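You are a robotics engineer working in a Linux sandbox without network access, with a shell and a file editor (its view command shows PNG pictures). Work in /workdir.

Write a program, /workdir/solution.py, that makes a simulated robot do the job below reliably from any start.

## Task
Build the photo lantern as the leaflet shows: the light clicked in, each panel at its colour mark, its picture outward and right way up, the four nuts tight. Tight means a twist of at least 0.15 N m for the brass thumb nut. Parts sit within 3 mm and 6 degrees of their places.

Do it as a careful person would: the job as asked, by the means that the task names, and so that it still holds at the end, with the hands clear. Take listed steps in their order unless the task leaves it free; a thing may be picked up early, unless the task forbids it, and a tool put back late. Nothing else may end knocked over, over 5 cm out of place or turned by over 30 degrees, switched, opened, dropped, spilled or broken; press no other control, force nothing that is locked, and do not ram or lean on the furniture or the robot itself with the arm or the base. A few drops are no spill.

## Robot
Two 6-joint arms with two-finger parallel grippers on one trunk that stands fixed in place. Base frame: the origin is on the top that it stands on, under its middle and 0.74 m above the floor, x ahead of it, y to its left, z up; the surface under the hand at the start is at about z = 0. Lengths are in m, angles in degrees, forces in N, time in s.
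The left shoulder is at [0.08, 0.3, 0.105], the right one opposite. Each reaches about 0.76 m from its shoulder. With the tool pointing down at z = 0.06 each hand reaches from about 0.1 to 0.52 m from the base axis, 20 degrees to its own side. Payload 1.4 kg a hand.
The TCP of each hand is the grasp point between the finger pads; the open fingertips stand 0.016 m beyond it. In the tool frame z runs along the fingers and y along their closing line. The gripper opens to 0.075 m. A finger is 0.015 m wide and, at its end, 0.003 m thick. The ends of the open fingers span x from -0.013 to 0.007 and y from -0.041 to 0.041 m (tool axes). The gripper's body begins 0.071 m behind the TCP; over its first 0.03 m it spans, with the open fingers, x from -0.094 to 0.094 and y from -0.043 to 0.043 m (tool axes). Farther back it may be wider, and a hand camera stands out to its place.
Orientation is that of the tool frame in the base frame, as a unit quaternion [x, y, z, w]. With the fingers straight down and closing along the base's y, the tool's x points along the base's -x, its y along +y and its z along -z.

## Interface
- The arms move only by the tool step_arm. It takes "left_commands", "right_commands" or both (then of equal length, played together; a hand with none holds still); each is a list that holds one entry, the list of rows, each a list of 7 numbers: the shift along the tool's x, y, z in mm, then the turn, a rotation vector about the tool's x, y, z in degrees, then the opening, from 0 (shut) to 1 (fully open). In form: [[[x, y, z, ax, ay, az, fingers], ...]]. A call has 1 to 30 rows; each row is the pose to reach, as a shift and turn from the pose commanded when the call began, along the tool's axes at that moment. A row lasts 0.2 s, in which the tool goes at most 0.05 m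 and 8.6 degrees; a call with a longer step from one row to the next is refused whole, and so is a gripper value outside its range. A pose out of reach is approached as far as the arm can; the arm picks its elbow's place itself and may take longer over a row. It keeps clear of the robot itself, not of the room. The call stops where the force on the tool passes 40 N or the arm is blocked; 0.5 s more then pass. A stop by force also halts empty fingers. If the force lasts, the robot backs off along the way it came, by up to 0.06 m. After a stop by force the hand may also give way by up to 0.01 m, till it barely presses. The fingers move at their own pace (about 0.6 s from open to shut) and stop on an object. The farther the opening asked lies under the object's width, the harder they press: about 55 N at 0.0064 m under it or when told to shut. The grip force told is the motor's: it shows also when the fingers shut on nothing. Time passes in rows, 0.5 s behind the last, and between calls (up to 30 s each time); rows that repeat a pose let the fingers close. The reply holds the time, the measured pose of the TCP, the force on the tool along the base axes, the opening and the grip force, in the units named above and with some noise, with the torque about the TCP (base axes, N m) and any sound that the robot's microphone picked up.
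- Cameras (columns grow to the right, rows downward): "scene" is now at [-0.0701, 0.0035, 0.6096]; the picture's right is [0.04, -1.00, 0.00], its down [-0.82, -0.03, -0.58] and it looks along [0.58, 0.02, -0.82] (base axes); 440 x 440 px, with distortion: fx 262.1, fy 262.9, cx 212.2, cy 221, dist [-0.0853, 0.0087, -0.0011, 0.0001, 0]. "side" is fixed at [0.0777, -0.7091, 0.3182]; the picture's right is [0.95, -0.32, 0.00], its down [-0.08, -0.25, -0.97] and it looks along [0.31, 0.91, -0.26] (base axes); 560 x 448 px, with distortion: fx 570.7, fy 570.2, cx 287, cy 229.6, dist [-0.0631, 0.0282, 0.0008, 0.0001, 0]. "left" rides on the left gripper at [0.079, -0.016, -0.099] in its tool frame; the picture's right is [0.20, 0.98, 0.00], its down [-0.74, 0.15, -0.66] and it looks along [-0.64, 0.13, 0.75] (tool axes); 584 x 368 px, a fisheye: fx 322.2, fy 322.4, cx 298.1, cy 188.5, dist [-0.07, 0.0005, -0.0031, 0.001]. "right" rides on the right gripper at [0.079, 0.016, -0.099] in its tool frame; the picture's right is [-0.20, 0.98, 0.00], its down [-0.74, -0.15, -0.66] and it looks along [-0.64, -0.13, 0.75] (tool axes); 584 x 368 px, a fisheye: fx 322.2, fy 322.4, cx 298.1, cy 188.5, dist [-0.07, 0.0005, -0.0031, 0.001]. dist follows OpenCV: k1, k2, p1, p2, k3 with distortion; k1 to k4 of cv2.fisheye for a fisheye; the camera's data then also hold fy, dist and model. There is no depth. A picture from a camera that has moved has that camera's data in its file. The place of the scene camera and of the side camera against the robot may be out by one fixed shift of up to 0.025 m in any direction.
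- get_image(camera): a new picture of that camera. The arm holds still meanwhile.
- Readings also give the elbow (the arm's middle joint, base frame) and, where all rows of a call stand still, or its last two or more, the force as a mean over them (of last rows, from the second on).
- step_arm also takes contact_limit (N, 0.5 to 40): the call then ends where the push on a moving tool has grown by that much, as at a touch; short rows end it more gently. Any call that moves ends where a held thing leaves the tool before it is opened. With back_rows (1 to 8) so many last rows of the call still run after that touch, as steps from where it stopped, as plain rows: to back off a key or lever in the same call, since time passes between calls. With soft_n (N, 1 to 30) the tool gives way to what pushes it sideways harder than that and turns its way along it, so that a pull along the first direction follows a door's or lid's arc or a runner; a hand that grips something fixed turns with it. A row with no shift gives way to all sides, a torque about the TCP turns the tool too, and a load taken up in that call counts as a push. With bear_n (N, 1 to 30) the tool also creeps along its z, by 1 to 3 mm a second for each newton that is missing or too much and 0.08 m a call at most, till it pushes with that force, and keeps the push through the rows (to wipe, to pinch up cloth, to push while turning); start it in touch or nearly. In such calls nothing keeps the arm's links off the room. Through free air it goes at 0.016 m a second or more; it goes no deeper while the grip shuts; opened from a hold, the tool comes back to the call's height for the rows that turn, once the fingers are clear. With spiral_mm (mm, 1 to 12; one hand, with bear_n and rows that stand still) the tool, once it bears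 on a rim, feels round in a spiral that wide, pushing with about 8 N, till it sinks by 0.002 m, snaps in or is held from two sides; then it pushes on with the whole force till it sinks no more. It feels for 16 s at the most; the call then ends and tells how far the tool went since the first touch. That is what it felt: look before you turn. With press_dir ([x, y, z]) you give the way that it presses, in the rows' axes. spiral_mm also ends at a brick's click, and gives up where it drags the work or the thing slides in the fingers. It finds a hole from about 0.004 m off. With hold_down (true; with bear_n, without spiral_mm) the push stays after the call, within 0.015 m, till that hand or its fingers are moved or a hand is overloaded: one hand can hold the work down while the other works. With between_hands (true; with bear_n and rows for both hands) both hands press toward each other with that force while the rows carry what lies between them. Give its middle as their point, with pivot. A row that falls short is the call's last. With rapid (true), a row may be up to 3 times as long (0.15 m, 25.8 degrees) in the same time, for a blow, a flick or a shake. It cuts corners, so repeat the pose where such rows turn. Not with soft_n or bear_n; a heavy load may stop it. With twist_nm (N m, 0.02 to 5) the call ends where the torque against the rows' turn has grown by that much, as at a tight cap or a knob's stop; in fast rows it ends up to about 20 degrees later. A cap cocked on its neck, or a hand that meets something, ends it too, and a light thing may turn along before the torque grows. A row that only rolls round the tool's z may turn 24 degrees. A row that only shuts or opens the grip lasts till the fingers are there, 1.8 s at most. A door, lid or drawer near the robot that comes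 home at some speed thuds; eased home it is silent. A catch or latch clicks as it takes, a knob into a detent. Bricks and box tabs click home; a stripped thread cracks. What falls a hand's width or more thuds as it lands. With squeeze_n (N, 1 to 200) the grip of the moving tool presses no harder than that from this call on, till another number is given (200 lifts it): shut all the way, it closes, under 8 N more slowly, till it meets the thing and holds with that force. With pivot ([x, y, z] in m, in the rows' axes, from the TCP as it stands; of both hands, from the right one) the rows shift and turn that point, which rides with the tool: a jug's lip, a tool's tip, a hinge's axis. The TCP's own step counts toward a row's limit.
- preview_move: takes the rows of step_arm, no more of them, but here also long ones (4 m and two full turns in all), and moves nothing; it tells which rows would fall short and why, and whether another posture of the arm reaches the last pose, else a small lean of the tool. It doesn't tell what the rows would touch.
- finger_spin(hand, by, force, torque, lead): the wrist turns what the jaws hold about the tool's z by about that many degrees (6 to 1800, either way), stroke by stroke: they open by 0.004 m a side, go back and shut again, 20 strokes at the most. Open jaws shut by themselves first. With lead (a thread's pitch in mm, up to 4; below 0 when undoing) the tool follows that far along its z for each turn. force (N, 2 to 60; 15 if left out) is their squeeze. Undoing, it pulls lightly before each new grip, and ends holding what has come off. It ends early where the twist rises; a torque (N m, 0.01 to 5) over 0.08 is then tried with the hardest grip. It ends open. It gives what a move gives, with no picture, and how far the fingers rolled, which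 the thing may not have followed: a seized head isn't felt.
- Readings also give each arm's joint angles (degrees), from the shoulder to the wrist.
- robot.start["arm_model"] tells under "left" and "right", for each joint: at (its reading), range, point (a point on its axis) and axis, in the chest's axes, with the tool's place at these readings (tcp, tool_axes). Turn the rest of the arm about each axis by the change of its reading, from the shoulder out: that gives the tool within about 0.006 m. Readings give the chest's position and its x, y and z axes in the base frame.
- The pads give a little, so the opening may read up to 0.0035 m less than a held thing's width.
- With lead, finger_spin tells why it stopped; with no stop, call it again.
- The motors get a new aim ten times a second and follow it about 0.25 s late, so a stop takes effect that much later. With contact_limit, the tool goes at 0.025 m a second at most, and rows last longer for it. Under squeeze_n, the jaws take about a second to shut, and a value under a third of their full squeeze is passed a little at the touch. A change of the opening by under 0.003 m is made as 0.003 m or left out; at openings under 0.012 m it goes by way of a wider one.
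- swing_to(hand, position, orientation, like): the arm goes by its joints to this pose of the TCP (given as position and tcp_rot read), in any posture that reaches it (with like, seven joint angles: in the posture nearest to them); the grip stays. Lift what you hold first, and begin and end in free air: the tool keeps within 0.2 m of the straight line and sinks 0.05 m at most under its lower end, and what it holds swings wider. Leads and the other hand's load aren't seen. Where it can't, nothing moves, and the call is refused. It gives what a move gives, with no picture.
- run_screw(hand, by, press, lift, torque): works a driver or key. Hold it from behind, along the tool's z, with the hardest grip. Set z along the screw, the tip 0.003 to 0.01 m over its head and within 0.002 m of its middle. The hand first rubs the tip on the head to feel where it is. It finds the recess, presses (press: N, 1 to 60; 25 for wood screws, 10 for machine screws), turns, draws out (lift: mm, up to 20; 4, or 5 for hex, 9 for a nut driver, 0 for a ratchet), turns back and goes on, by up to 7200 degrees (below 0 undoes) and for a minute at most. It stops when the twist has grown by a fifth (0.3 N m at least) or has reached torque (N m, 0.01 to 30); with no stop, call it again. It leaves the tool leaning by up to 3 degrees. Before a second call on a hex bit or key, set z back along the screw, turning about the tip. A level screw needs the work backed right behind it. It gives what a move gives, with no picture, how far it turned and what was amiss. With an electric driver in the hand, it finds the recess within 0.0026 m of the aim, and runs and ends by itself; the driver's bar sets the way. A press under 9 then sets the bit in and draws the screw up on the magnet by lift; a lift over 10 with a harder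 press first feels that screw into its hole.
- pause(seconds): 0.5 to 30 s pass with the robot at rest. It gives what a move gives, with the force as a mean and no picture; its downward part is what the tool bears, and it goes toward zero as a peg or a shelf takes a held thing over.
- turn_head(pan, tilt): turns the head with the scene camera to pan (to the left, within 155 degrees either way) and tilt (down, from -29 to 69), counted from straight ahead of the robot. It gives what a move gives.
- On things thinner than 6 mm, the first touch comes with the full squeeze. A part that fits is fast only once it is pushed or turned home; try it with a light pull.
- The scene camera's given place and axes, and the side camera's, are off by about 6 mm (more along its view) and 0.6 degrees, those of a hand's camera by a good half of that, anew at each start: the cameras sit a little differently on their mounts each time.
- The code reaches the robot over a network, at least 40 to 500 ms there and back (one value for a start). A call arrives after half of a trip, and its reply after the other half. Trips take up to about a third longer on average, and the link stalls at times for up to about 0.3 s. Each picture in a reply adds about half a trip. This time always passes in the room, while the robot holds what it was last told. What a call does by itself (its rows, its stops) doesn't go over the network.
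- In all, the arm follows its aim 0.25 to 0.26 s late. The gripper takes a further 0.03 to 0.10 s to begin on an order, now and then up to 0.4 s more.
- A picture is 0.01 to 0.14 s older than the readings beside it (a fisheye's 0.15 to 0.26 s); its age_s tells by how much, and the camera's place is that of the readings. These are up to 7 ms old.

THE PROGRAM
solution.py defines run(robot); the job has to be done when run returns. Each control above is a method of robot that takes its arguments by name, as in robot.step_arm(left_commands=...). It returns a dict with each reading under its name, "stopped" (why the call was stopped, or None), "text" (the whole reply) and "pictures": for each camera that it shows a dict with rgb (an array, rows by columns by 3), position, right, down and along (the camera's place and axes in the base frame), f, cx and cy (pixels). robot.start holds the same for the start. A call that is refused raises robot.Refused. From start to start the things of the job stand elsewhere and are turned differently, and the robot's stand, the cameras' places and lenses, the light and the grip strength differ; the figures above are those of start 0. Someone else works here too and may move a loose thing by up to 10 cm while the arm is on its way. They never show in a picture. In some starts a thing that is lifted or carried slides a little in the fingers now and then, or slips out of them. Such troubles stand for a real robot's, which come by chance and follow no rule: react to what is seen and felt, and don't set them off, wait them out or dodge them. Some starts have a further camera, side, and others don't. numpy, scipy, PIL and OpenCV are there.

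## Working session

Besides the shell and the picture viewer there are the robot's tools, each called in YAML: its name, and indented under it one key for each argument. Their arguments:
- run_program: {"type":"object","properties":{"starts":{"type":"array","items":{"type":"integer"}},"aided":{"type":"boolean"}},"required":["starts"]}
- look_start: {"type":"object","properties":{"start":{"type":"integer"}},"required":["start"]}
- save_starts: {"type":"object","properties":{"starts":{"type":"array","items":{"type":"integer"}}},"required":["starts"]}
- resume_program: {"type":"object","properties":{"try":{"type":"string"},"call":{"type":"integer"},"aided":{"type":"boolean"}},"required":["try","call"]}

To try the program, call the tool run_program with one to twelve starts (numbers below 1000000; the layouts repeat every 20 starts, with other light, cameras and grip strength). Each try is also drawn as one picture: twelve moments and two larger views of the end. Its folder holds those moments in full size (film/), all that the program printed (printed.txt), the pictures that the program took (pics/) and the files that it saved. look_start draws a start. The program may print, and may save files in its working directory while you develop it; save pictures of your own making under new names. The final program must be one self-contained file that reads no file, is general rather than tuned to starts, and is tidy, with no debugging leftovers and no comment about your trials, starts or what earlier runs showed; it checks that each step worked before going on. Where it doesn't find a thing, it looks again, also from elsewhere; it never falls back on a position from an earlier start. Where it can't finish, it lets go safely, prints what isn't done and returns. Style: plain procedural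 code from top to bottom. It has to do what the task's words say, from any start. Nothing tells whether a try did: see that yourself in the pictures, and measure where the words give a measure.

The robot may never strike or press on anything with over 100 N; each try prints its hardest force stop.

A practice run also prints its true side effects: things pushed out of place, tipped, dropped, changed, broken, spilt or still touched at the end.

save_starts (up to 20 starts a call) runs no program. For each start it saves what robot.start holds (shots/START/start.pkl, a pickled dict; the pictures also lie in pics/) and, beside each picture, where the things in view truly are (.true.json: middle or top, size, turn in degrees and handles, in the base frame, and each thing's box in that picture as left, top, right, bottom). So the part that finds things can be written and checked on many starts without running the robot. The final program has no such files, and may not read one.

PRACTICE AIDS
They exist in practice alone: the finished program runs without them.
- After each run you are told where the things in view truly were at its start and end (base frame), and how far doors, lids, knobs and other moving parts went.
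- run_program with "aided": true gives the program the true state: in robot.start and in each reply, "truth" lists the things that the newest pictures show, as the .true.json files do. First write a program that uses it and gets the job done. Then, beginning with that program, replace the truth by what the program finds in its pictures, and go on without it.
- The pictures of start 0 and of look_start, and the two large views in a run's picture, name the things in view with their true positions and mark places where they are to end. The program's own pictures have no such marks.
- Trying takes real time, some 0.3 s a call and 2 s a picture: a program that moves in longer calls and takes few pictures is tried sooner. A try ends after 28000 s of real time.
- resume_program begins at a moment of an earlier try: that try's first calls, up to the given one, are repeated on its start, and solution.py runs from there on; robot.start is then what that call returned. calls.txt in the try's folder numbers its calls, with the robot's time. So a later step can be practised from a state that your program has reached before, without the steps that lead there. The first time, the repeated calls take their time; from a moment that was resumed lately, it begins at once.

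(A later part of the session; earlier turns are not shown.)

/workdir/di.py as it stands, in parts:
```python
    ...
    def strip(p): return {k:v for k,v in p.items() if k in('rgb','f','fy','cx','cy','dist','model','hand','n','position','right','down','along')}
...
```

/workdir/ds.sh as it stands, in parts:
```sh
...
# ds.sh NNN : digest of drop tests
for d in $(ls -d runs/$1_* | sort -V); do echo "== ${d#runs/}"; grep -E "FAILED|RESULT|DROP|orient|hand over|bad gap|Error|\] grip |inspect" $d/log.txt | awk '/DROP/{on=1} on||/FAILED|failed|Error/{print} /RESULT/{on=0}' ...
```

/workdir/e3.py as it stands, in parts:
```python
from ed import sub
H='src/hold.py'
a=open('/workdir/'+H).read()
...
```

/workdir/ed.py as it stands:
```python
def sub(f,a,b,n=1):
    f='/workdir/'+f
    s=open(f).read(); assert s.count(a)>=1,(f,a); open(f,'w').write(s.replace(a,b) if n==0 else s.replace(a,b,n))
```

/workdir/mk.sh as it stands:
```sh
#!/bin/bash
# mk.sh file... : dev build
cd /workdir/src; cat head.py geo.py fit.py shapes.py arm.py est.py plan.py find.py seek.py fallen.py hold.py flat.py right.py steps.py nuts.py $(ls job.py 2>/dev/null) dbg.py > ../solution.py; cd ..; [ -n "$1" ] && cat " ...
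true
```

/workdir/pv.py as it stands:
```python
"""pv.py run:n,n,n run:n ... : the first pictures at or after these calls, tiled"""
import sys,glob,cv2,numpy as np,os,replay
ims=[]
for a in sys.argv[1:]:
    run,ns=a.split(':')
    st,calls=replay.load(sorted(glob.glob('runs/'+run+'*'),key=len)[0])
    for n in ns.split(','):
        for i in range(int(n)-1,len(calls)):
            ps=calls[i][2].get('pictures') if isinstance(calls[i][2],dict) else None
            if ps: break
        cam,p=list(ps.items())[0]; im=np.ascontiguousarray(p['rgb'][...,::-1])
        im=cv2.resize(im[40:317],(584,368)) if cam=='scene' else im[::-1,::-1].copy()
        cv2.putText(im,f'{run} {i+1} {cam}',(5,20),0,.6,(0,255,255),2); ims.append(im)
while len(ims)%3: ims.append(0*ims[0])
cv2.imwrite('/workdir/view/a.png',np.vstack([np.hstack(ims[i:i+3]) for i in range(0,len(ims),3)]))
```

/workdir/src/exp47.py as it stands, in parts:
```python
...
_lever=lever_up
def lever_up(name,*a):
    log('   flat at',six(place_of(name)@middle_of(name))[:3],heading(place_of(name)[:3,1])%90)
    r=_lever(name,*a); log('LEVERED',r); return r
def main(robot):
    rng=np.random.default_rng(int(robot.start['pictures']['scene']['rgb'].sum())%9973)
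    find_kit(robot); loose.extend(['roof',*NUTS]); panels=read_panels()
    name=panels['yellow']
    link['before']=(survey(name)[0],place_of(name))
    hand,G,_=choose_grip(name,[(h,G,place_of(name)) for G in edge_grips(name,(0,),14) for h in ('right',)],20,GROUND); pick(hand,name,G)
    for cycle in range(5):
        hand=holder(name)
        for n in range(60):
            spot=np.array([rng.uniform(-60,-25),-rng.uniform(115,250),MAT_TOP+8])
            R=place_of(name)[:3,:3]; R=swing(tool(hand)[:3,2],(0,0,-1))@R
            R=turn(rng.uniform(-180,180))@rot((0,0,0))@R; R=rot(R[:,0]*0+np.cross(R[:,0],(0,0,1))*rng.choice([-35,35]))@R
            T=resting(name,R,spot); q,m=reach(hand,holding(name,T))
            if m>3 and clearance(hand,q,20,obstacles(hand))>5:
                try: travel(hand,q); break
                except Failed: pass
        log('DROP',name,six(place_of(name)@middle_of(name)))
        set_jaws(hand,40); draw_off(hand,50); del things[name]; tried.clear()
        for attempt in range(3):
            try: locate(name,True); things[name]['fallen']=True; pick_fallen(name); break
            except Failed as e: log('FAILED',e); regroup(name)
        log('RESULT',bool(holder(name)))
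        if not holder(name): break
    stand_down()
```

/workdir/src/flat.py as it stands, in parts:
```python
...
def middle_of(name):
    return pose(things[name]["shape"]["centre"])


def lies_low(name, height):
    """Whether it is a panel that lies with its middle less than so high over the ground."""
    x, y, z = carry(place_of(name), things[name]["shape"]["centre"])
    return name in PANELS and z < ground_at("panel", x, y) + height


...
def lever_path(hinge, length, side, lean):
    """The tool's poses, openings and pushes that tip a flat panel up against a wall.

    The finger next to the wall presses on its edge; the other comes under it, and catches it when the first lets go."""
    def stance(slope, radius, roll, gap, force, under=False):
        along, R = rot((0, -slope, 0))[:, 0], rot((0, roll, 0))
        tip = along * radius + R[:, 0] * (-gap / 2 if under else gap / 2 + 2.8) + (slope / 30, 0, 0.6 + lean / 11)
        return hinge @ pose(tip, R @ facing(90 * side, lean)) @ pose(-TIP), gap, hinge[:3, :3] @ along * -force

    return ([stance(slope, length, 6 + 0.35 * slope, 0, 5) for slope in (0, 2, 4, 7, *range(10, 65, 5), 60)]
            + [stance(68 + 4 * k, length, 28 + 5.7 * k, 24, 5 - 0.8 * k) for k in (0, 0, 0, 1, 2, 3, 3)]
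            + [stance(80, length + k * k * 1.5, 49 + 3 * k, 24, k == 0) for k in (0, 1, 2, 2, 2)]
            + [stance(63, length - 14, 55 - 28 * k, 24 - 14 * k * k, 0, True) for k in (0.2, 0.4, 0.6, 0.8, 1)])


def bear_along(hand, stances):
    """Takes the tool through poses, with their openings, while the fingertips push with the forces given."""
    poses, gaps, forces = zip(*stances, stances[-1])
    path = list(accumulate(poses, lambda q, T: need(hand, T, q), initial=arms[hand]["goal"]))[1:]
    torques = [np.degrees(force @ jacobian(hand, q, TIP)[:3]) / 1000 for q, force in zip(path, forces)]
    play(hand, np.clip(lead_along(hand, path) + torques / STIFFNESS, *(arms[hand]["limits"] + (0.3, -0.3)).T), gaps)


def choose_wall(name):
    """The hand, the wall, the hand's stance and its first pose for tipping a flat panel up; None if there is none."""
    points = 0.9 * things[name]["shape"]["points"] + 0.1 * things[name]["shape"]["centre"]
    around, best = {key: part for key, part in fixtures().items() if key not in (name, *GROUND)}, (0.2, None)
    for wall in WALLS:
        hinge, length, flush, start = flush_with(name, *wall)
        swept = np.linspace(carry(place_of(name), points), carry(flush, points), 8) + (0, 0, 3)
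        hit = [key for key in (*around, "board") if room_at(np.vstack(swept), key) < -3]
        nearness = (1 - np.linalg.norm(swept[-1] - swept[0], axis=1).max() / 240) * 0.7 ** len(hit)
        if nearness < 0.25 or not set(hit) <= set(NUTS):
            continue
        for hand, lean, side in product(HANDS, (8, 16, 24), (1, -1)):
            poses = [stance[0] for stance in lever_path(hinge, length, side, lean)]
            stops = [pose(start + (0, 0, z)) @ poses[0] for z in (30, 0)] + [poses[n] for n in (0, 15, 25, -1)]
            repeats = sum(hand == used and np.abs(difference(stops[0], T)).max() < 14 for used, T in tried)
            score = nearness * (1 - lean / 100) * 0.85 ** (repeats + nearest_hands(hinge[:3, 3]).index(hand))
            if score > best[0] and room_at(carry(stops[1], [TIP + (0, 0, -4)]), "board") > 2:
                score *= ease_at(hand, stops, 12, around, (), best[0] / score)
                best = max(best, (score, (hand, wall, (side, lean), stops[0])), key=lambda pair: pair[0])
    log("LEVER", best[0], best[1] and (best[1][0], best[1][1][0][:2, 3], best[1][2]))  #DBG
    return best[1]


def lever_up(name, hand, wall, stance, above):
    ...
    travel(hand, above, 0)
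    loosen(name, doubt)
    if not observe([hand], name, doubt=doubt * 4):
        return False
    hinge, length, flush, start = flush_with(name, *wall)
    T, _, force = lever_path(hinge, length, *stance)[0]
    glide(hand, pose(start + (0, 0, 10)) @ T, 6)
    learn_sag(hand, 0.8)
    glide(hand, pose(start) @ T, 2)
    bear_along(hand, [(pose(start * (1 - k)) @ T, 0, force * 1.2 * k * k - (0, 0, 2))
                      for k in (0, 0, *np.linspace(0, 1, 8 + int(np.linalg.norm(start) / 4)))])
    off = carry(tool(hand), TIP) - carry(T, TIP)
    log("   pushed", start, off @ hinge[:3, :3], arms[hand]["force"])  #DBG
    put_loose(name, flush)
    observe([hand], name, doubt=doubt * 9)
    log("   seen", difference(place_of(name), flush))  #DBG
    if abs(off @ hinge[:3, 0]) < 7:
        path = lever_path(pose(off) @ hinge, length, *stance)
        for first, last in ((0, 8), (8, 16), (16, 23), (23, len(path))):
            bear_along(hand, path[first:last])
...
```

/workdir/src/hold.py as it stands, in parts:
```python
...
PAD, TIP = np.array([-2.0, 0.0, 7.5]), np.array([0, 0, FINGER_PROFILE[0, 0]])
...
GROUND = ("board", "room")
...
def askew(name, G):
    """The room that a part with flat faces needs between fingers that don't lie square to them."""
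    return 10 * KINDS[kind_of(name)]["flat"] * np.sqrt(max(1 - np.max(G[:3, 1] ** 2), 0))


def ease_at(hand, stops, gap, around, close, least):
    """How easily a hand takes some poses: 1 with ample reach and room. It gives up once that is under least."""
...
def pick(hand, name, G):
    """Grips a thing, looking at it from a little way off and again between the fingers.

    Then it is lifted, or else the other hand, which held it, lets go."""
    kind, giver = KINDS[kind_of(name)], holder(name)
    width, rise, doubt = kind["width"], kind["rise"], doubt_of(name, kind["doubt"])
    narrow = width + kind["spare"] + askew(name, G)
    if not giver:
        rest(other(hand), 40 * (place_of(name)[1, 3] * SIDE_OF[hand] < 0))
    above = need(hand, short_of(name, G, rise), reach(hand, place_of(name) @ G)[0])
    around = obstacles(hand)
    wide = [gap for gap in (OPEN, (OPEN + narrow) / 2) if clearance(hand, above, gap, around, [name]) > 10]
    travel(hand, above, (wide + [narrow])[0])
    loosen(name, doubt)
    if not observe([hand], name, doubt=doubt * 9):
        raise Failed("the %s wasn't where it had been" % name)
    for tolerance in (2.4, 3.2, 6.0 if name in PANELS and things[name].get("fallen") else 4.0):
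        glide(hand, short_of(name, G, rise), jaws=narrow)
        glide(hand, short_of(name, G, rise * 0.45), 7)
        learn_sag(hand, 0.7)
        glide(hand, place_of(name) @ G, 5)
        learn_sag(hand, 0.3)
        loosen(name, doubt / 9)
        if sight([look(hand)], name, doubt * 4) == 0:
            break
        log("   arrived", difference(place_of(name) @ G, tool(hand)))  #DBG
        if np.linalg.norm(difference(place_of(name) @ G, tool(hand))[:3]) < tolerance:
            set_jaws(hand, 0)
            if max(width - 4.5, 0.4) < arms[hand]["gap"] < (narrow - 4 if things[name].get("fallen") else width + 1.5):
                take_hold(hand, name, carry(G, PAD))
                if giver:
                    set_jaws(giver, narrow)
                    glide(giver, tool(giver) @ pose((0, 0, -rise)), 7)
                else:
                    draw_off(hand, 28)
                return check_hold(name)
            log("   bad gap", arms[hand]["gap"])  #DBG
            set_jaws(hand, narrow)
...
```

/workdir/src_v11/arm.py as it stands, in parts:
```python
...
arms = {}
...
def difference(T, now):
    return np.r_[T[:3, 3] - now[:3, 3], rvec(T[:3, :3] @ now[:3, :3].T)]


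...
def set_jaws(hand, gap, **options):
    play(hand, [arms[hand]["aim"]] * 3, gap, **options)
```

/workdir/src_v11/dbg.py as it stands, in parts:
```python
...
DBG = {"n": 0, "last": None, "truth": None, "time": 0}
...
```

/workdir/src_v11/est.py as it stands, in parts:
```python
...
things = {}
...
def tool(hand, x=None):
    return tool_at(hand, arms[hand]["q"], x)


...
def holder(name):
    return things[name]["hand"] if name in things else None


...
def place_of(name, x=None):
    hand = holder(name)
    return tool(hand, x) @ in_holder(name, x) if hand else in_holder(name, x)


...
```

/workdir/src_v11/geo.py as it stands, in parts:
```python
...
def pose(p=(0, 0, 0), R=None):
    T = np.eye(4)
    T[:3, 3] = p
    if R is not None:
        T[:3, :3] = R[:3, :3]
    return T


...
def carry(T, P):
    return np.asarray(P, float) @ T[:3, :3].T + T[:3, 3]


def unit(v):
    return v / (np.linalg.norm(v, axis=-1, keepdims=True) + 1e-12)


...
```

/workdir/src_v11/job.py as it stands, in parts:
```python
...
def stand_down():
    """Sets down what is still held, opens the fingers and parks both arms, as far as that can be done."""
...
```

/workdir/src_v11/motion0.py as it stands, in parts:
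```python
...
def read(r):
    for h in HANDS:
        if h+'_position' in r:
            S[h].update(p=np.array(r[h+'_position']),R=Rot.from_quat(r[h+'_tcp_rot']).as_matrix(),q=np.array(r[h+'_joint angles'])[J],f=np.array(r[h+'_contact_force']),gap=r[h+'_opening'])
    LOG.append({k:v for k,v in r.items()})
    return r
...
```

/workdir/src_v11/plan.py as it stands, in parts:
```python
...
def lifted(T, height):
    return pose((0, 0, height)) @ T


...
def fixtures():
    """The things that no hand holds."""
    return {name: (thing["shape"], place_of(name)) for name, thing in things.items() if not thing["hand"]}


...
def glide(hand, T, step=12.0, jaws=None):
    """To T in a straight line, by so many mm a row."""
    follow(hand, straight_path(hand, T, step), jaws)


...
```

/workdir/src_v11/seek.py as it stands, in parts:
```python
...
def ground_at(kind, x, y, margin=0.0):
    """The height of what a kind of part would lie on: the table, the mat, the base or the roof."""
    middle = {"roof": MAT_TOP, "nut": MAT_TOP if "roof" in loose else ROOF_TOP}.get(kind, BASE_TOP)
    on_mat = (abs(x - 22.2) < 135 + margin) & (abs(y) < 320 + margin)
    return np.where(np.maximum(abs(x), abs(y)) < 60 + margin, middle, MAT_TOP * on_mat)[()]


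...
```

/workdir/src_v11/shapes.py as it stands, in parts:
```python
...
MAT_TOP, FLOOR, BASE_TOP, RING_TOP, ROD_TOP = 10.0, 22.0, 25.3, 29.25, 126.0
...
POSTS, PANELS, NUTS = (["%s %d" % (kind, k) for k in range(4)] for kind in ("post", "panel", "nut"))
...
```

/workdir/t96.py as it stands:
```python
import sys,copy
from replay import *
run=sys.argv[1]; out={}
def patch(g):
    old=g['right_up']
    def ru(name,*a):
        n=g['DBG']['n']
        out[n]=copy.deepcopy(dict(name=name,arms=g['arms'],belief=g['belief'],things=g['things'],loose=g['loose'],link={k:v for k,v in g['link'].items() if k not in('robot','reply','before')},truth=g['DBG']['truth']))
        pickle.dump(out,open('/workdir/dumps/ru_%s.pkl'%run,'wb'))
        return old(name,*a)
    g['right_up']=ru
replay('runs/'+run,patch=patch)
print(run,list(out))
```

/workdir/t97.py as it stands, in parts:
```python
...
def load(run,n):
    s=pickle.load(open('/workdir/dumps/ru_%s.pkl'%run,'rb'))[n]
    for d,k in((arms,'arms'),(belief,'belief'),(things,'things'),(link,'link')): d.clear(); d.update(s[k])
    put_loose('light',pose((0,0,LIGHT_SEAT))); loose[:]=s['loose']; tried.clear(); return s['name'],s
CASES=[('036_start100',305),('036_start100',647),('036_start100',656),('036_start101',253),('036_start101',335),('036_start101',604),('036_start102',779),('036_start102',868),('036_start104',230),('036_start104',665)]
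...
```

```bash
cd /workdir; d=$(ls -d runs/039*); grep -E "TRIAL|off|step|UP|FAILED|Error" $d/log.txt | sed -E "s/(\.[0-9]{1})[0-9]+/\1/g; s/ +/ /g; s/ F 5 down.*\)//; s/^\[[0-9]+\]//" | tr '\n' ' ' | sed 's/TRIAL/\n/g' | cut -c1-250
```

```text
 
 right -1 8 roll 0 0 0  off [ 2.2 -4.1 0.7] [-6.5 -0.6 4. ]  step [0.0 3.9 0.2] [-5.7 1.6 2.1]   step [-5.8 3.6 -3.1] [-4.3 2.1 7.2]   UP True [([-0.8, -158.7, 47.2], 33, -89.0)]  
 right -1 8 roll 0 25 0  off [ 1.2 -1.9 0.9 ] [-6.3 -0.9 3.2]  step [-1.2 0.7 -0.9] [-5.3 0.5 2.6]   step [-2.2 -2.6 -8.5] [-0.1 0.3 0.3]   UP True [([1.1, -158.8, 49.2], 29, -90.0)]  
 right -1 8 roll 0 42 0  off [ 1.8 -2.4 0.5] [-6.8 -0.4 2.6]  step [-0.4 -0.2 -1.6 ] [-4.7 -0.1 1.9]   step [ -1.1 -3.1 -10.9] [ 0. -0.4 0.2]   UP True [([2.1, -159.8, 49.2], 28, -90.0)]  
 right -1 8 roll -5 20 0  off [ 1.5 -3.6 0.5] [-7. -0.1 4.1]  step [-0.3 0.0 -1.0] [-3.5 1.1 2.9]   step [ 0.0 -3.3 -9.3] [0.6 0.1 0.7]   UP True [([2.1, -160.8, 49.2], 28, -90.0)]  
 right -1 8 roll 0 0 0  off [ 2.2 -1.1 0.7] [-6.6 0.5 3. ]  step [-1.2 -0.2 -1.9] [-4.7 -0.2 1. ]   step [-0.8 -3.8 -6.5] [-0.9 0.3 0.3]   UP True [([1.1, -160.8, 49.2], 29, -90.0)]  
 right -1 8 roll 0 25 0  off [ 2.3 -3.5 0.4] [-7.4 -0.7 3.2]  step [ 0.0 -0.5 -1.2] [-4.8 0.6 2.5]   step [-1.6 -4.1 -8.5] [0.1 1.1 0.8]   UP True [([1.1, -161.7, 49.2], 29, -90.0)]  
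 right -1 8 roll 0 42 0  off [ 2.3 -2.4 0.5] [-6.7 -0.9 4. ]  step [-0.4 0.1 -0.3 ] [-4.9 0.6 1.5]   step [ 0.5 -1.8 -8.4] [-0.3 0.1 -0.5]   UP True [([3.2, -161.7, 49.2], 27, -90.0)]  
 right -1 8 roll -5 20 0  off [ 1.5 -2.4 0.3] [-6.7 0.3 5.3]  step [-0.9 -0.0 -3.4] [-5.6 0.4 2.7]   step [ 0.1 -3.9 -9.7] [0.7 0.1 1.5]   UP True [([2.1, -161.7, 49.2], 28, -90.0)]  
 left 1 8 roll 0 0 0  off [ 3.1 -2.7 -0.5] [-6.8 1.6 3.4]  step [-1.8 8.3 -5.7] [-3.2 -1.6 2.5]   step [-11.3 8.8 -8.2 ] [-4.8 0.1 5.2]   UP True [([-3.9, -163.8, 45.2], 39, -90.0)]  
 left 1 8 roll 0 25 0  off [ 4.0 1.5 -0.2] [-4.3 -1.1 3.6]  step [-0. 0.0 -2.2] [-6. 0.9 3.5]   step [ 0.4 1.7 -13.8 ] [ 0.6 -0.9 -0.5]   UP True [([2.1, -164.7, 49.2], 28, -90.0)]  
 left 1 8 roll 0 42 0  off [ 4.6 1.4 -0.2] [-6.2 -0.5 2.4]  step [-0.3 0.4 -2.7 ] [-6.7 0.5 2.1]   step [ 0.8 2.5 -10.0] [-0.5 -1.1 0.9]   UP True [([3.1, -164.7, 49.2], 27, -90.0)]  
 left 1 8 roll -5 20 0  off [ 4.8 -0.0 -0.7] [-7.6 0.9 1.9]  step [-1.8 -0.0 -5.1] [-2.6 -2.9 1.8]   step [ 2.4 1.8 -11.4] [ 0.3 -2. 0.3]   UP True [([4.1, -164.8, 50.2], 26, -90.0)]  
 left 1 8 roll 0 0 0  off [4.8 2.1 0.0] [-6.3 1.2 0.9]  step [-0.6 0.2 0.1] [-3.9 -0.3 2.4]   step [ 0.6 3.0 -4.0] [-1. -0.7 -0.6]   UP True [([3.1, -164.8, 50.2], 27, -90.0)]  
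 left 1 8 roll 0 25 0  off [ 4.6 0.6 -0.4] [-5.8 -0.4 4.3]  step [-0.5 0.1 -3.7] [-5.6 0.2 1.3]   step [ 0.8 0.5 -11.3] [-0.1 0.2 0.6]   UP True [([2.1, -164.8, 49.2], 28, -90.0)]  
 left 1 8 roll 0 42 0  off [ 5.0 -0.4 -0.1] [-5.8 -0.1 2. ]  step [ 0.3 0.6 -0.3] [-6.1 0.5 2.6]   step [-1.4 -1.2 -1.2] [-1.2 0. 0.2]   UP True [([3.1, -164.8, 49.2], 27, -90.0)]  
 left 1 8 roll -5 20 0  off [ 4.5 2.5 -0.3] [-5. 2.3 1.1]  step [ 0.8 -0.0 1.3] [-4. -1.3 2.7]   step [ 2.1 3.5 -11.5] [-0.1 -1.3 0.4]   UP True [([4.1, -164.8, 50.2], 26, -90.0)] 
```

```bash
cd /workdir && python3 - <<'E'
from ed import sub
sub('src/flat.py','6 + 0.35 * slope, 0, 5) for slope in (0, 2, 4, 7, *range(10, 65, 5), 60)]','max(0.53 * slope - 8, 0), 0, 5) for slope in (0, 2, 4, 7, *range(10, 65, 5), 60)]')
sub('src/flat.py','''    bear_along(hand, [(pose(start * (1 - k)) @ T, 0, force * 1.2 * k * k - (0, 0, 2))
                      for k in (0, 0, *np.linspace(0, 1, 8 + int(np.linalg.norm(start) / 4)))])
''','''    stances = []
    for k in (0, 0, *np.linspace(0, 1, 8 + int(np.linalg.norm(start) / 4))):
        stop = pose(start * (1 - k)) @ T
        level = ground_at("panel", *carry(stop, TIP)[:2], -6) == hinge[2, 3]
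        stances.append((lifted(stop, 0.7 * (not level)), 0, force * k * k - (0, 0, 2 * level)))
    bear_along(hand, stances)
''')
sub('src/flat.py','''    glide(hand, pose(start) @ T, 2)
''','''    glide(hand, pose(start + (0, 0, 0.7)) @ T, 2)
''')
sub('src/exp47.py','''        if not holder(name): break
    stand_down()''','''        if not holder(name) or DBG['n']>170: break''')
sub('src/exp47.py','''    r=_lever(name,*a)''','''    if DBG['n']>260: raise SystemExit
    r=_lever(name,*a)''')
sub('src/exp47.py','''        for attempt in range(3):
''','''        for attempt in range(3):
            if DBG['n']>260: return
''')
sub('src/exp47.py','''spot=np.array([rng.uniform(-60,-25),-rng.uniform(115,250),MAT_TOP+8])''','''spot=np.array([rng.uniform(-50,-25),-rng.uniform(115,250),MAT_TOP+8])''')
sub('src/exp47.py','''            if m>3 and clearance''','''            low=carry(T,things[name]['shape']['points']); low=low[low[:,2]<low[:,2].min()+5].mean(0); mid=low+unit((spot-low)*(1,1,0))*42
            if n<150 and (min(np.hypot(*(place_of(k)[:2,3]-mid[:2])) for k in NUTS if k in things)<62 or not -68<mid[0]<-28 or mid[1]>-120): continue
            if m>3 and clearance''')
sub('src/exp47.py','for n in range(60):','for n in range(220):')
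E
./mk.sh src/exp47.py; timeout 300 ./fk.sh 0 | tail -2;  grep -E "DROP|RESULT|FAILED|Error|LEVER|FINISH|Trace" /tmp/f0/log.txt | cut -c1-140 | head -8;  N=30 python3 lg.py 037_start102 92 112 "retake,CHECKP,route,home,board,base,sight" | cut -c1-330 | head; sed -n 104,112p runs/037_start102/calls.txt; python3 pv.py 037_start102:101,106,109
```

```text
== 0 time 259 calls 191  panel 1 1.0 right |panel 1 1.0 left |panel 1 1.0 left |panel 1 1.0 right |panel 1 1.0 left |
[55] DROP panel 1 [ -43.47 -123.94   54.72   33.41  -23.33  106.27]
[87] RESULT True
[89] DROP panel 1 [ -33.12 -147.74   54.58   69.58  130.21  -21.92]
[122] RESULT True
[125] DROP panel 1 [ -41.35 -159.8    54.69   87.84 -120.73   27.7 ]
[155] RESULT True
[157] DROP panel 1 [ -38.63 -125.78   64.51  -58.57 -125.05    5.58]
[191] RESULT True
93 grip panel 1 1.0 right fingers [0.39 0.61 -0.69] [-3.75 -35.9 17.85]
97 MOVED panel 1 [0.67 2.09 3.24 -0.11 0.54 -1.38]
102 MOVED panel 1 [-3.86 12.54 0.8 4.5 -0.42 1.91]
102 arrived [0.92 8.69 -12.68 -2.32 1.23 -5.31]
107 MOVED panel 1 [1.53 -4.6 -3.36 6.38 -4.2 4.31]
107 arrived [-10.75 -2.38 -9.89 -0.87 -6.16 -5.42]
110 TEXT ['stops so far: 1, the hardest at 40 N', 'stopped in row 3 (right hand): the force on the tool passed its limit at 40 N (the readings are from af
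111 took up aim [0.08 0.07 -0.07 0.16 -0.03 0.09]
111 FAILED the right arm was stopped: stopped in row 3 (right hand): the force on the tool passed its limit at 40 N (the readings are from after the stop)
111 watch right ['panel 1'] [-92.31 14.91 55. 193.31 0.]
104 133.4 s step_arm
105 134.8 s step_arm
106 134.9 s get_image
107 135.0 s get_image
108 136.6 s step_arm
109 138.1 s step_arm
110 139.1 s step_arm
111 139.9 s swing_to
112 141.7 s step_arm
```

View /workdir/view/a.png

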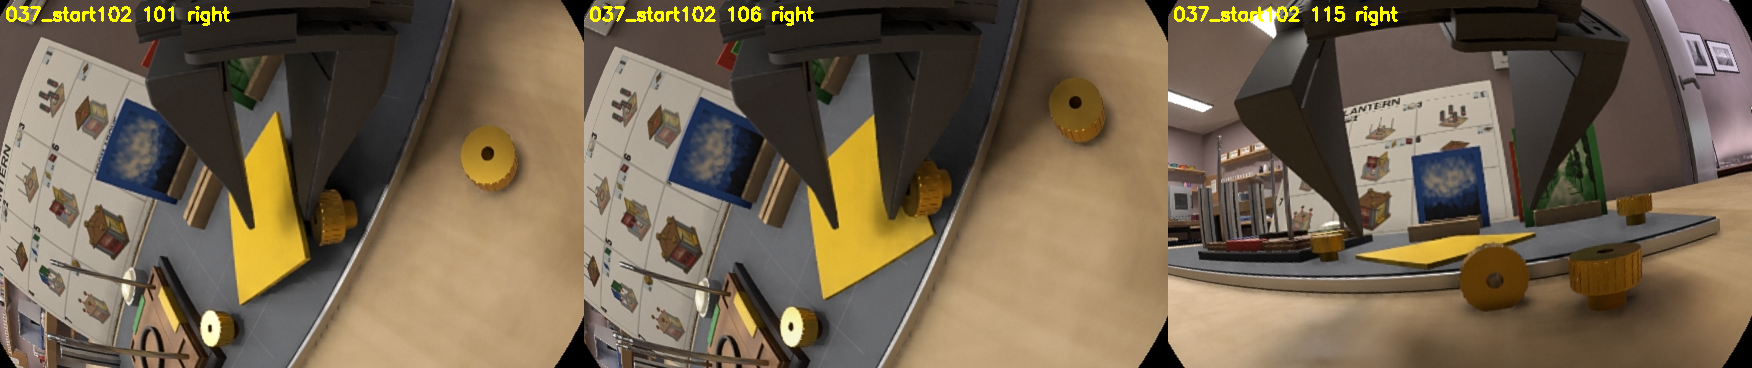

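```bash
cd /workdir && python3 - <<'E'
from ed import sub
sub('src/hold.py','''    narrow = width + kind["spare"] + askew(name, G)
    if not giver:''','''    narrow, fallen = width + kind["spare"] + askew(name, G), things[name].get("fallen")
    if not giver:''')
sub('src/hold.py','''    for tolerance in (2.4, 3.2, 6.0 if name in PANELS and things[name].get("fallen") else 4.0):
''','''    for tolerance in (2.4, 3.2, 6.0 if fallen and name in PANELS else 4.0):
''')
sub('src/hold.py','''        if np.linalg.norm(difference(place_of(name) @ G, tool(hand))[:3]) < tolerance:
            set_jaws(hand, 0)
            if max(width - 4.5, 0.4) < arms[hand]["gap"] < (narrow - 4 if things[name].get("fallen") else width + 1.5):
''','''        miss = np.linalg.norm(difference(place_of(name) @ G, tool(hand))[:3])
        if fallen and miss > 10:
            break
        if miss < tolerance:
            set_jaws(hand, 0)
            if max(width - 4.5, 0.4) < arms[hand]["gap"] < (narrow - 4 if fallen else width + 1.5):
''')
E
./mk.sh src/exp47.py; timeout 300 ./fk.sh 0 | tail -2
```

```text
== 0 time 259 calls 191  panel 1 1.0 right |panel 1 1.0 left |panel 1 1.0 left |panel 1 1.0 right |panel 1 1.0 left |
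```

run_program:
  starts: [100,101,102,104,105,108]
  aided: true

```text
start 100: the program ran to its end; ended at 172 s after 91 calls; force stops 0; side effects: none; picture: runs/040_start100/film.png
truly, at the start (base frame, m): lantern post middle [0.457, 0.18, 0.056], turned -90.0 degrees; red lantern panel middle [0.425, -0.23, 0.054], turned -90.0 degrees; lantern post middle [0.395, 0.18, 0.056], turned -90.0 degrees; yellow lantern panel middle [0.359, -0.122, 0.054], turned -90.0 degrees; lantern post middle [0.457, 0.25, 0.056], turned -90.0 degrees; green lantern panel middle [0.359, -0.23, 0.054], turned -90.0 degrees; lantern post middle [0.395, 0.25, 0.056], turned -90.0 degrees; blue lantern panel middle [0.425, -0.122, 0.054], turned -90.0 degrees; lantern roof middle [0.274, 0.211, 0.028], turned -46.0 degrees; lantern puck light middle [0.469, 0.067, 0.023], turned -5.0 degrees; brass thumb nut middle [0.205, -0.065, 0.011], turned 93.0 degrees; brass thumb nut middle [0.226, -0.124, 0.019], turned -26.0 degrees; brass thumb nut middle [0.286, -0.185, 0.019], turned 178.0 degrees; brass thumb nut middle [0.267, -0.254, 0.019], turned -90.0 degrees; lantern base middle [0.333, 0.03, 0.068], turned -90.0 degrees; lantern kit board middle [0.355, 0.03, 0.013], turned -90.0 degrees
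truly, at the end (base frame, m): lantern post middle [0.457, 0.18, 0.056], turned -90.0 degrees; red lantern panel middle [0.425, -0.23, 0.054], turned -90.0 degrees; lantern post middle [0.395, 0.18, 0.056], turned -90.0 degrees; yellow lantern panel middle [0.295, -0.121, 0.012], turned 168.0 degrees; lantern post middle [0.457, 0.25, 0.056], turned -90.0 degrees; green lantern panel middle [0.359, -0.23, 0.054], turned -90.0 degrees; lantern post middle [0.395, 0.25, 0.056], turned -90.0 degrees; blue lantern panel middle [0.425, -0.122, 0.054], turned -90.0 degrees; lantern roof middle [0.274, 0.211, 0.028], turned -46.0 degrees; lantern puck light middle [0.469, 0.067, 0.023], turned -5.0 degrees; brass thumb nut middle [0.205, -0.065, 0.011], turned 93.0 degrees; brass thumb nut middle [0.226, -0.124, 0.019], turned -26.0 degrees; brass thumb nut middle [0.286, -0.185, 0.019], turned 178.0 degrees; brass thumb nut middle [0.267, -0.254, 0.019], turned -90.0 degrees; lantern base middle [0.333, 0.03, 0.068], turned -90.0 degrees; lantern kit board middle [0.355, 0.03, 0.013], turned -90.0 degrees

start 101: the program ran to its end; ended at 291 s after 184 calls; force stops 0; side effects: none; picture: runs/040_start101/film.png
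truly, at the start (base frame, m): lantern post middle [0.407, 0.18, 0.056], turned -90.0 degrees; red lantern panel middle [0.375, -0.23, 0.054], turned -90.0 degrees; lantern post middle [0.345, 0.18, 0.056], turned -90.0 degrees; yellow lantern panel middle [0.309, -0.122, 0.054], turned -90.0 degrees; lantern post middle [0.407, 0.25, 0.056], turned -90.0 degrees; green lantern panel middle [0.309, -0.23, 0.054], turned -90.0 degrees; lantern post middle [0.345, 0.25, 0.056], turned -90.0 degrees; blue lantern panel middle [0.375, -0.122, 0.054], turned -90.0 degrees; lantern roof middle [0.239, 0.308, 0.028], turned -66.0 degrees; lantern puck light middle [0.393, -0.022, 0.023], turned -101.0 degrees; brass thumb nut middle [0.232, -0.075, 0.019], turned 100.0 degrees; brass thumb nut middle [0.209, -0.173, 0.019], turned 111.0 degrees; brass thumb nut middle [0.129, -0.197, 0.009], turned 71.0 degrees; brass thumb nut middle [0.217, -0.254, 0.019], turned -90.0 degrees; lantern base middle [0.283, 0.03, 0.068], turned -90.0 degrees; lantern kit board middle [0.305, 0.03, 0.013], turned -90.0 degrees
truly, at the end (base frame, m): lantern post middle [0.407, 0.18, 0.056], turned -90.0 degrees; red lantern panel middle [0.375, -0.23, 0.054], turned -90.0 degrees; lantern post middle [0.345, 0.18, 0.056], turned -90.0 degrees; yellow lantern panel middle [0.259, -0.154, 0.012], turned -160.0 degrees; lantern post middle [0.407, 0.25, 0.056], turned -90.0 degrees; green lantern panel middle [0.309, -0.23, 0.054], turned -90.0 degrees; lantern post middle [0.345, 0.25, 0.056], turned -90.0 degrees; blue lantern panel middle [0.375, -0.122, 0.054], turned -90.0 degrees; lantern roof middle [0.239, 0.308, 0.028], turned -66.0 degrees; lantern puck light middle [0.393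, -0.022, 0.023], turned -101.0 degrees; brass thumb nut middle [0.232, -0.075, 0.019], turned 100.0 degrees; brass thumb nut middle [0.209, -0.173, 0.019], turned 113.0 degrees; brass thumb nut middle [0.129, -0.197, 0.009], turned 71.0 degrees; brass thumb nut middle [0.217, -0.254, 0.019], turned -90.0 degrees; lantern base middle [0.283, 0.03, 0.068], turned -90.0 degrees; lantern kit board middle [0.305, 0.03, 0.013], turned -90.0 degrees

start 102: the program ran to its end; ended at 260 s after 174 calls; force stops 0; side effects: lp panel1 is still touched; picture: runs/040_start102/film.png
truly, at the start (base frame, m): lantern post middle [0.457, 0.23, 0.056], turned -90.0 degrees; red lantern panel middle [0.425, -0.18, 0.054], turned -90.0 degrees; lantern post middle [0.395, 0.23, 0.056], turned -90.0 degrees; yellow lantern panel middle [0.359, -0.072, 0.054], turned -90.0 degrees; lantern post middle [0.457, 0.3, 0.056], turned -90.0 degrees; green lantern panel middle [0.359, -0.18, 0.054], turned -90.0 degrees; lantern post middle [0.395, 0.3, 0.056], turned -90.0 degrees; blue lantern panel middle [0.425, -0.072, 0.054], turned -90.0 degrees; lantern roof middle [0.251, 0.352, 0.028], turned 65.0 degrees; lantern puck light middle [0.436, 0.077, 0.023], turned -170.0 degrees; brass thumb nut middle [0.272, -0.008, 0.019], turned -105.0 degrees; brass thumb nut middle [0.228, -0.11, 0.019], turned 38.0 degrees; brass thumb nut middle [0.178, -0.151, 0.009], turned -3.0 degrees; brass thumb nut middle [0.267, -0.204, 0.019], turned -90.0 degrees; lantern base middle [0.333, 0.08, 0.068], turned -90.0 degrees; lantern kit board middle [0.355, 0.08, 0.013], turned -90.0 degrees
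truly, at the end (base frame, m): lantern post middle [0.457, 0.23, 0.056], turned -90.0 degrees; red lantern panel middle [0.425, -0.18, 0.054], turned -90.0 degrees; lantern post middle [0.395, 0.23, 0.056], turned -90.0 degrees; yellow lantern panel middle [0.332, -0.046, 0.082], turned -90.0 degrees; lantern post middle [0.457, 0.3, 0.056], turned -90.0 degrees; green lantern panel middle [0.359, -0.18, 0.054], turned -90.0 degrees; lantern post middle [0.395, 0.3, 0.056], turned -90.0 degrees; blue lantern panel middle [0.425, -0.072, 0.054], turned -90.0 degrees; lantern roof middle [0.251, 0.352, 0.028], turned 65.0 degrees; lantern puck light middle [0.436, 0.077, 0.023], turned -170.0 degrees; brass thumb nut middle [0.273, 0.001, 0.021], turned 178.0 degrees; brass thumb nut middle [0.228, -0.11, 0.019], turned 38.0 degrees; brass thumb nut middle [0.178, -0.151, 0.009], turned -3.0 degrees; brass thumb nut middle [0.267, -0.204, 0.019], turned -90.0 degrees; lantern base middle [0.333, 0.08, 0.068], turned -90.0 degrees; lantern kit board middle [0.355, 0.08, 0.013], turned -90.0 degrees

start 104: the program ran to its end; ended at 318 s after 178 calls; force stops 0; side effects: none; picture: runs/040_start104/film.png
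truly, at the start (base frame, m): lantern post middle [0.457, 0.13, 0.056], turned -90.0 degrees; red lantern panel middle [0.425, -0.28, 0.054], turned -90.0 degrees; lantern post middle [0.395, 0.13, 0.056], turned -90.0 degrees; yellow lantern panel middle [0.359, -0.172, 0.054], turned -90.0 degrees; lantern post middle [0.457, 0.2, 0.056], turned -90.0 degrees; green lantern panel middle [0.359, -0.28, 0.054], turned -90.0 degrees; lantern post middle [0.395, 0.2, 0.056], turned -90.0 degrees; blue lantern panel middle [0.425, -0.172, 0.054], turned -90.0 degrees; lantern roof middle [0.293, 0.128, 0.028], turned -95.0 degrees; lantern puck light middle [0.452, -0.092, 0.023], turned -6.0 degrees; brass thumb nut middle [0.223, -0.118, 0.019], turned -180.0 degrees; brass thumb nut middle [0.267, -0.196, 0.019], turned -90.0 degrees; brass thumb nut middle [0.191, -0.218, 0.009], turned 80.0 degrees; brass thumb nut middle [0.278, -0.287, 0.019], turned -70.0 degrees; lantern kit board middle [0.355, -0.02, 0.013], turned -90.0 degrees; lantern base middle [0.333, -0.02, 0.068], turned -90.0 degrees
truly, at the end (base frame, m): lantern post middle [0.457, 0.13, 0.056], turned -90.0 degrees; red lantern panel middle [0.428, -0.28, 0.054], turned -90.0 degrees; lantern post middle [0.395, 0.13, 0.056], turned -90.0 degrees; yellow lantern panel middle [0.28, -0.138, 0.016], turned 150.0 degrees; lantern post middle [0.457, 0.2, 0.056], turned -90.0 degrees; green lantern panel middle [0.362, -0.28, 0.054], turned -90.0 degrees; lantern post middle [0.395, 0.2, 0.056], turned -90.0 degrees; blue lantern panel middle [0.428, -0.172, 0.054], turned -90.0 degrees; lantern roof middle [0.293, 0.128, 0.028], turned -94.0 degrees; lantern puck light middle [0.452, -0.092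, 0.023], turned -6.0 degrees; brass thumb nut middle [0.223, -0.118, 0.019], turned -180.0 degrees; brass thumb nut middle [0.266, -0.207, 0.02], turned -81.0 degrees; brass thumb nut middle [0.191, -0.218, 0.009], turned 80.0 degrees; brass thumb nut middle [0.278, -0.287, 0.019], turned -70.0 degrees; lantern base middle [0.333, -0.02, 0.068], turned -90.0 degrees; lantern kit board middle [0.355, -0.02, 0.013], turned -90.0 degrees

start 105: the program ran to its end; ended at 542 s after 249 calls; force stops 0; side effects: lp panel1 is still touched; picture: runs/040_start105/film.png
truly, at the start (base frame, m): lantern post middle [0.407, 0.18, 0.056], turned -90.0 degrees; red lantern panel middle [0.375, -0.23, 0.054], turned -90.0 degrees; lantern post middle [0.345, 0.18, 0.056], turned -90.0 degrees; yellow lantern panel middle [0.309, -0.122, 0.054], turned -90.0 degrees; lantern post middle [0.407, 0.25, 0.056], turned -90.0 degrees; green lantern panel middle [0.309, -0.23, 0.054], turned -90.0 degrees; lantern post middle [0.345, 0.25, 0.056], turned -90.0 degrees; blue lantern panel middle [0.375, -0.122, 0.054], turned -90.0 degrees; lantern roof middle [0.196, 0.325, 0.028], turned 110.0 degrees; lantern puck light middle [0.421, -0.014, 0.023], turned 124.0 degrees; brass thumb nut middle [0.217, -0.092, 0.019], turned -90.0 degrees; brass thumb nut middle [0.138, -0.119, 0.009], turned 81.0 degrees; brass thumb nut middle [0.155, -0.178, 0.011], turned -99.0 degrees; brass thumb nut middle [0.232, -0.251, 0.019], turned 46.0 degrees; lantern base middle [0.283, 0.03, 0.068], turned -90.0 degrees; lantern kit board middle [0.305, 0.03, 0.013], turned -90.0 degrees
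truly, at the end (base frame, m): lantern post middle [0.407, 0.18, 0.056], turned -90.0 degrees; red lantern panel middle [0.376, -0.23, 0.054], turned -90.0 degrees; lantern post middle [0.345, 0.18, 0.056], turned -90.0 degrees; yellow lantern panel middle [0.283, -0.179, 0.085], turned -90.0 degrees; lantern post middle [0.407, 0.25, 0.056], turned -90.0 degrees; green lantern panel middle [0.31, -0.23, 0.054], turned -90.0 degrees; lantern post middle [0.345, 0.25, 0.056], turned -90.0 degrees; blue lantern panel middle [0.376, -0.122, 0.054], turned -90.0 degrees; lantern roof middle [0.196, 0.325, 0.028], turned 110.0 degrees; lantern puck light middle [0.421, -0.014, 0.023], turned 124.0 degrees; brass thumb nut middle [0.217, -0.092, 0.019], turned -90.0 degrees; brass thumb nut middle [0.138, -0.119, 0.009], turned 81.0 degrees; brass thumb nut middle [0.155, -0.178, 0.011], turned -99.0 degrees; brass thumb nut middle [0.232, -0.251, 0.019], turned 46.0 degrees; lantern base middle [0.283, 0.03, 0.068], turned -90.0 degrees; lantern kit board middle [0.305, 0.03, 0.013], turned -90.0 degrees

start 108: the program ran to its end; ended at 320 s after 192 calls; force stops 0; side effects: lp panel1 is still touched; picture: runs/040_start108/film.png
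truly, at the start (base frame, m): lantern post middle [0.457, 0.23, 0.056], turned -90.0 degrees; red lantern panel middle [0.425, -0.18, 0.054], turned -90.0 degrees; lantern post middle [0.395, 0.23, 0.056], turned -90.0 degrees; yellow lantern panel middle [0.359, -0.072, 0.054], turned -90.0 degrees; lantern post middle [0.457, 0.3, 0.056], turned -90.0 degrees; green lantern panel middle [0.359, -0.18, 0.054], turned -90.0 degrees; lantern post middle [0.395, 0.3, 0.056], turned -90.0 degrees; blue lantern panel middle [0.425, -0.072, 0.054], turned -90.0 degrees; lantern roof middle [0.245, 0.322, 0.028], turned -153.0 degrees; lantern puck light middle [0.467, 0.037, 0.023], turned 25.0 degrees; brass thumb nut middle [0.204, -0.02, 0.011], turned -98.0 degrees; brass thumb nut middle [0.174, -0.085, 0.009], turned 48.0 degrees; brass thumb nut middle [0.204, -0.148, 0.011], turned -98.0 degrees; brass thumb nut middle [0.277, -0.192, 0.019], turned 149.0 degrees; lantern base middle [0.333, 0.08, 0.068], turned -90.0 degrees; lantern kit board middle [0.355, 0.08, 0.013], turned -90.0 degrees
truly, at the end (base frame, m): lantern post middle [0.457, 0.23, 0.056], turned -90.0 degrees; red lantern panel middle [0.425, -0.18, 0.054], turned -90.0 degrees; lantern post middle [0.395, 0.23, 0.056], turned -90.0 degrees; yellow lantern panel middle [0.333, -0.139, 0.08], turned -179.0 degrees; lantern post middle [0.457, 0.3, 0.056], turned -90.0 degrees; green lantern panel middle [0.363, -0.18, 0.054], turned -90.0 degrees; lantern post middle [0.395, 0.3, 0.056], turned -90.0 degrees; blue lantern panel middle [0.429, -0.072, 0.054], turned -90.0 degrees; lantern roof middle [0.245, 0.322, 0.028], turned -153.0 degrees; lantern puck light middle [0.467, 0.037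, 0.023], turned 25.0 degrees; brass thumb nut middle [0.204, -0.02, 0.011], turned -98.0 degrees; brass thumb nut middle [0.174, -0.085, 0.009], turned 48.0 degrees; brass thumb nut middle [0.204, -0.148, 0.011], turned -98.0 degrees; brass thumb nut middle [0.277, -0.192, 0.019], turned 149.0 degrees; lantern base middle [0.333, 0.08, 0.068], turned -90.0 degrees; lantern kit board middle [0.355, 0.08, 0.013], turned -90.0 degrees
```

```bash
cd /workdir; for d in runs/040_*; do echo; echo == $d; grep -E "FAILED|RESULT|DROP|LEVER |flat at|pushed|GAP|bad gap|Error|shove|\] grip" $d/log.txt | sed -E "s/(\.[0-9]{1})[0-9]+/\1/g; s/ +/ /g; s/array//; s/fingers.*//; s/DROP.*/DROP/; s/(the )?panel 1//; s/(pushed) \[[^]]*\] (\[[^]]*\]).*/\1 \2/; s/^\[[0-9]+\] //" | cut -c1-70 | uniq | tr '\n' '|' | sed 's/DROP/\n/g'; done
```

```text
== runs/040_start100
grip  1.0 right |
|LEVER 0.2 None|shove  0.2 None|LEVER 0.2 None|FAILED no way was found to hold |LEVER 0.2 None|shove  0.2 None|LEVER 0.2 None|FAILED no way was found to hold |LEVER 0.2 None|shove  0.2 None|LEVER 0.2 None|FAILED no way was found to hold |RESULT False|
== runs/040_start101
grip  1.0 right |
|grip  0.9 right |RESULT True|
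|grip  0.9 right |FAILED  wasn't gripped|LEVER 0.2 None|shove  0.2 None|LEVER 0.2 None|FAILED no way was found to hold |LEVER 0.2 None|shove  0.2 None|LEVER 0.2 None|FAILED no way was found to hold |RESULT False|
== runs/040_start102
grip  1.0 right |
|LEVER 0.4 ('right', ([ 22., -152.]), (-1, 8))|flat at [ -37.0 -145.9 11.3] 25.4|pushed [-1.3 13.3 0.6]|GAP 0.0|LEVER 0.5 ('right', ([ 22., -152.]), (-1, 16))|flat at [ -20.3 -120.4 11.3] 1.1|pushed [-2.7 1.5 0.9]|GAP 1.9|RESULT True|
== runs/040_start104
grip  1.0 right |
|grip  1.0 left |RESULT True|
|grip  0.4 left |RESULT True|
|LEVER 0.2 None|shove  0.2 None|LEVER 0.2 None|FAILED no way was found to hold |LEVER 0.2 None|shove  0.2 None|LEVER 0.2 None|FAILED no way was found to hold |LEVER 0.2 None|shove  0.2 None|LEVER 0.2 None|FAILED no way was found to hold |RESULT False|
== runs/040_start105
grip  1.0 right |
|LEVER 0.4 ('left', ([ 22., -152.]), (1, 8))|flat at [ -61.5 -183.9 11.3] 76.0|pushed [36.8 -9.7 -1.7]|LEVER 0.4 ('left', ([ 22., -260.]), (1, 24))|flat at [ -61.3 -183.7 11.3] 76.1|pushed [ 37.9 -50.7 -5.7]|LEVER 0.3 ('left', ([ 22., -152.]), (1, 8))|flat at [ -61.2 -183.8 11.3] 76.1|pushed [-3.7 -5.9 -0.2]|GAP 0.0|LEVER 0.8 ('right', ([ 22., -152.]), (-1, 8))|flat at [ -22.5 -207.2 11.3] 86.2|pushed [ 1.0 12.3 0.0]|GAP 1.9|RESULT True|
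== runs/040_start108
grip  1.0 right |
|LEVER 0.5 ('right', ([ 22., -260.]), (-1, 8))|flat at [ -66.5 -205.4 11.3] 44.0|pushed [-37.8 -10.3 5.8]|LEVER 0.7 ('right', ([ 22., -152.]), (-1, 8))|flat at [ -45.7 -179.1 11.3] 59.3|pushed [ 5.4 -12.4 0.9]|GAP 0.0|LEVER 0.6 ('right', ([ 22., -260.]), (-1, 8))|flat at [ -32.4 -192.5 11.3] 59.0|pushed [ -0.5 -19.7 1.5]|GAP 2.0|RESULT True|
```

```bash
cd /workdir && sed -i "s/right_up/pick_fallen/g" t96.py && export OMP_NUM_THREADS=1 && (timeout 300 python3 t96.py 040_start101 > /tmp/a.txt 2>&1 &) ; timeout 300 python3 t96.py 040_start100; timeout 300 python3 t96.py 040_start104; cat /tmp/a.txt; python3 - <<'E'
from ed import sub
sub('src/flat.py','''    around, best = {key: part for key, part in fixtures().items() if key not in (name, *GROUND)}, (0.2, None)
''','''    around, best = {key: part for key, part in fixtures().items() if key not in (name, *GROUND)}, (0.1, None)
    firm = {key: part for key, part in around.items() if key not in NUTS}
''')
sub('src/flat.py','''                score *= ease_at(hand, stops, 12, around, (), best[0] / score)
''','''                score *= max(ease_at(hand, stops, 12, parts, (), 0) * k for parts, k in ((around, 1), (firm, 0.4)))
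''')
E
./mk.sh
```

```text
040_start100 [85, 88, 91]
040_start104 [81, 122, 170, 174, 178]
040_start101 [87, 135, 181, 184]
```

```bash
cd /workdir && cat > t100.py <<'E'
from t97 import *
for run,n in [('040_start100',85),('040_start101',181),('040_start104',170)]+CASES:
    try: name,s=load(run,n)
    except KeyError: continue
    T=place_of(name)@middle_of(name); t=time.time(); open('/tmp/l97.txt','w'); w=lies_low(name,12) and choose_wall(name)
    print(run,n,T[:3,3].round(1),lies_low(name,6),lies_low(name,12),open('/tmp/l97.txt').read()[:90].strip(),round(time.time()-t,1))
E
OMP_NUM_THREADS=1 python3 t100.py; sed -n 48,75p src/flat.py
```

```text
040_start100 85 [ -35.5 -150.9   11.3] True True [0] LEVER 0.32422498631137536 ('right', array([  22., -152.]), (-1, 8)) 0.9
040_start101 181 [ -22.  -183.9   11.3] True True [0] LEVER 0.33189788561415423 ('right', array([  22., -152.]), (-1, 8)) 1.2
040_start104 170 [ -51.7 -116.    14.9] True True [0] LEVER 0.3195940765769861 ('right', array([ -0. , -67.9]), (1, 8)) 0.9
036_start100 305 [ -60.6 -158.8   11.3] True True [0] LEVER 0.5372489620275178 ('right', array([  22., -152.]), (-1, 16)) 0.6
036_start100 647 [-30.8 126.7  17.1] False True [0] LEVER 0.1 None 0.3
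036_start100 656 [-26.8 130.6  15.8] True True [0] LEVER 0.1 None 0.3
036_start101 253 [-35.5 150.1  11.3] True True [0] LEVER 0.1 None 0.3
036_start101 335 [ 102.4 -119.7   23.5] False False  0.0
036_start101 604 [ 157.2 -238.4   14.2] True True [0] LEVER 0.1 None 0.5
036_start104 230 [ -26.4 -137.4   18. ] False True [0] LEVER 0.46131140467162246 ('left', array([  22., -152.]), (1, 8)) 0.7
036_start104 665 [ -59.2 -222.4   11.3] True True [0] LEVER 0.5177946173809225 ('right', array([  22., -260.]), (-1, 8)) 0.9

def bear_along(hand, stances):
    """Takes the tool through poses, with their openings, while the fingertips push with the forces given."""
    poses, gaps, forces = zip(*stances, stances[-1])
    path = list(accumulate(poses, lambda q, T: need(hand, T, q), initial=arms[hand]["goal"]))[1:]
    torques = [np.degrees(force @ jacobian(hand, q, TIP)[:3]) / 1000 for q, force in zip(path, forces)]
    play(hand, np.clip(lead_along(hand, path) + torques / STIFFNESS, *(arms[hand]["limits"] + (0.3, -0.3)).T), gaps)


def choose_wall(name):
    """The hand, the wall, the hand's stance and its first pose for tipping a flat panel up; None if there is none."""
    points = 0.9 * things[name]["shape"]["points"] + 0.1 * things[name]["shape"]["centre"]
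    around, best = {key: part for key, part in fixtures().items() if key not in (name, *GROUND)}, (0.1, None)
    firm = {key: part for key, part in around.items() if key not in NUTS}
    for wall in WALLS:
        hinge, length, flush, start = flush_with(name, *wall)
        swept = np.linspace(carry(place_of(name), points), carry(flush, points), 8) + (0, 0, 3)
        hit = [key for key in (*around, "board") if room_at(np.vstack(swept), key) < -3]
        nearness = (1 - np.linalg.norm(swept[-1] - swept[0], axis=1).max() / 240) * 0.7 ** len(hit)
        if nearness < 0.25 or not set(hit) <= set(NUTS):
            continue
        for hand, lean, side in product(HANDS, (8, 16, 24), (1, -1)):
            poses = [stance[0] for stance in lever_path(hinge, length, side, lean)]
            stops = [pose(start + (0, 0, z)) @ poses[0] for z in (30, 0)] + [poses[n] for n in (0, 15, 25, -1)]
            repeats = sum(hand == used and np.abs(difference(stops[0], T)).max() < 14 for used, T in tried)
            score = nearness * (1 - lean / 100) * 0.85 ** (repeats + nearest_hands(hinge[:3, 3]).index(hand))
            if score > best[0] and room_at(carry(stops[1], [TIP + (0, 0, -4)]), "board") > 2:
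                score *= max(ease_at(hand, stops, 12, parts, (), 0) * k for parts, k in ((around, 1), (firm, 0.4)))
```

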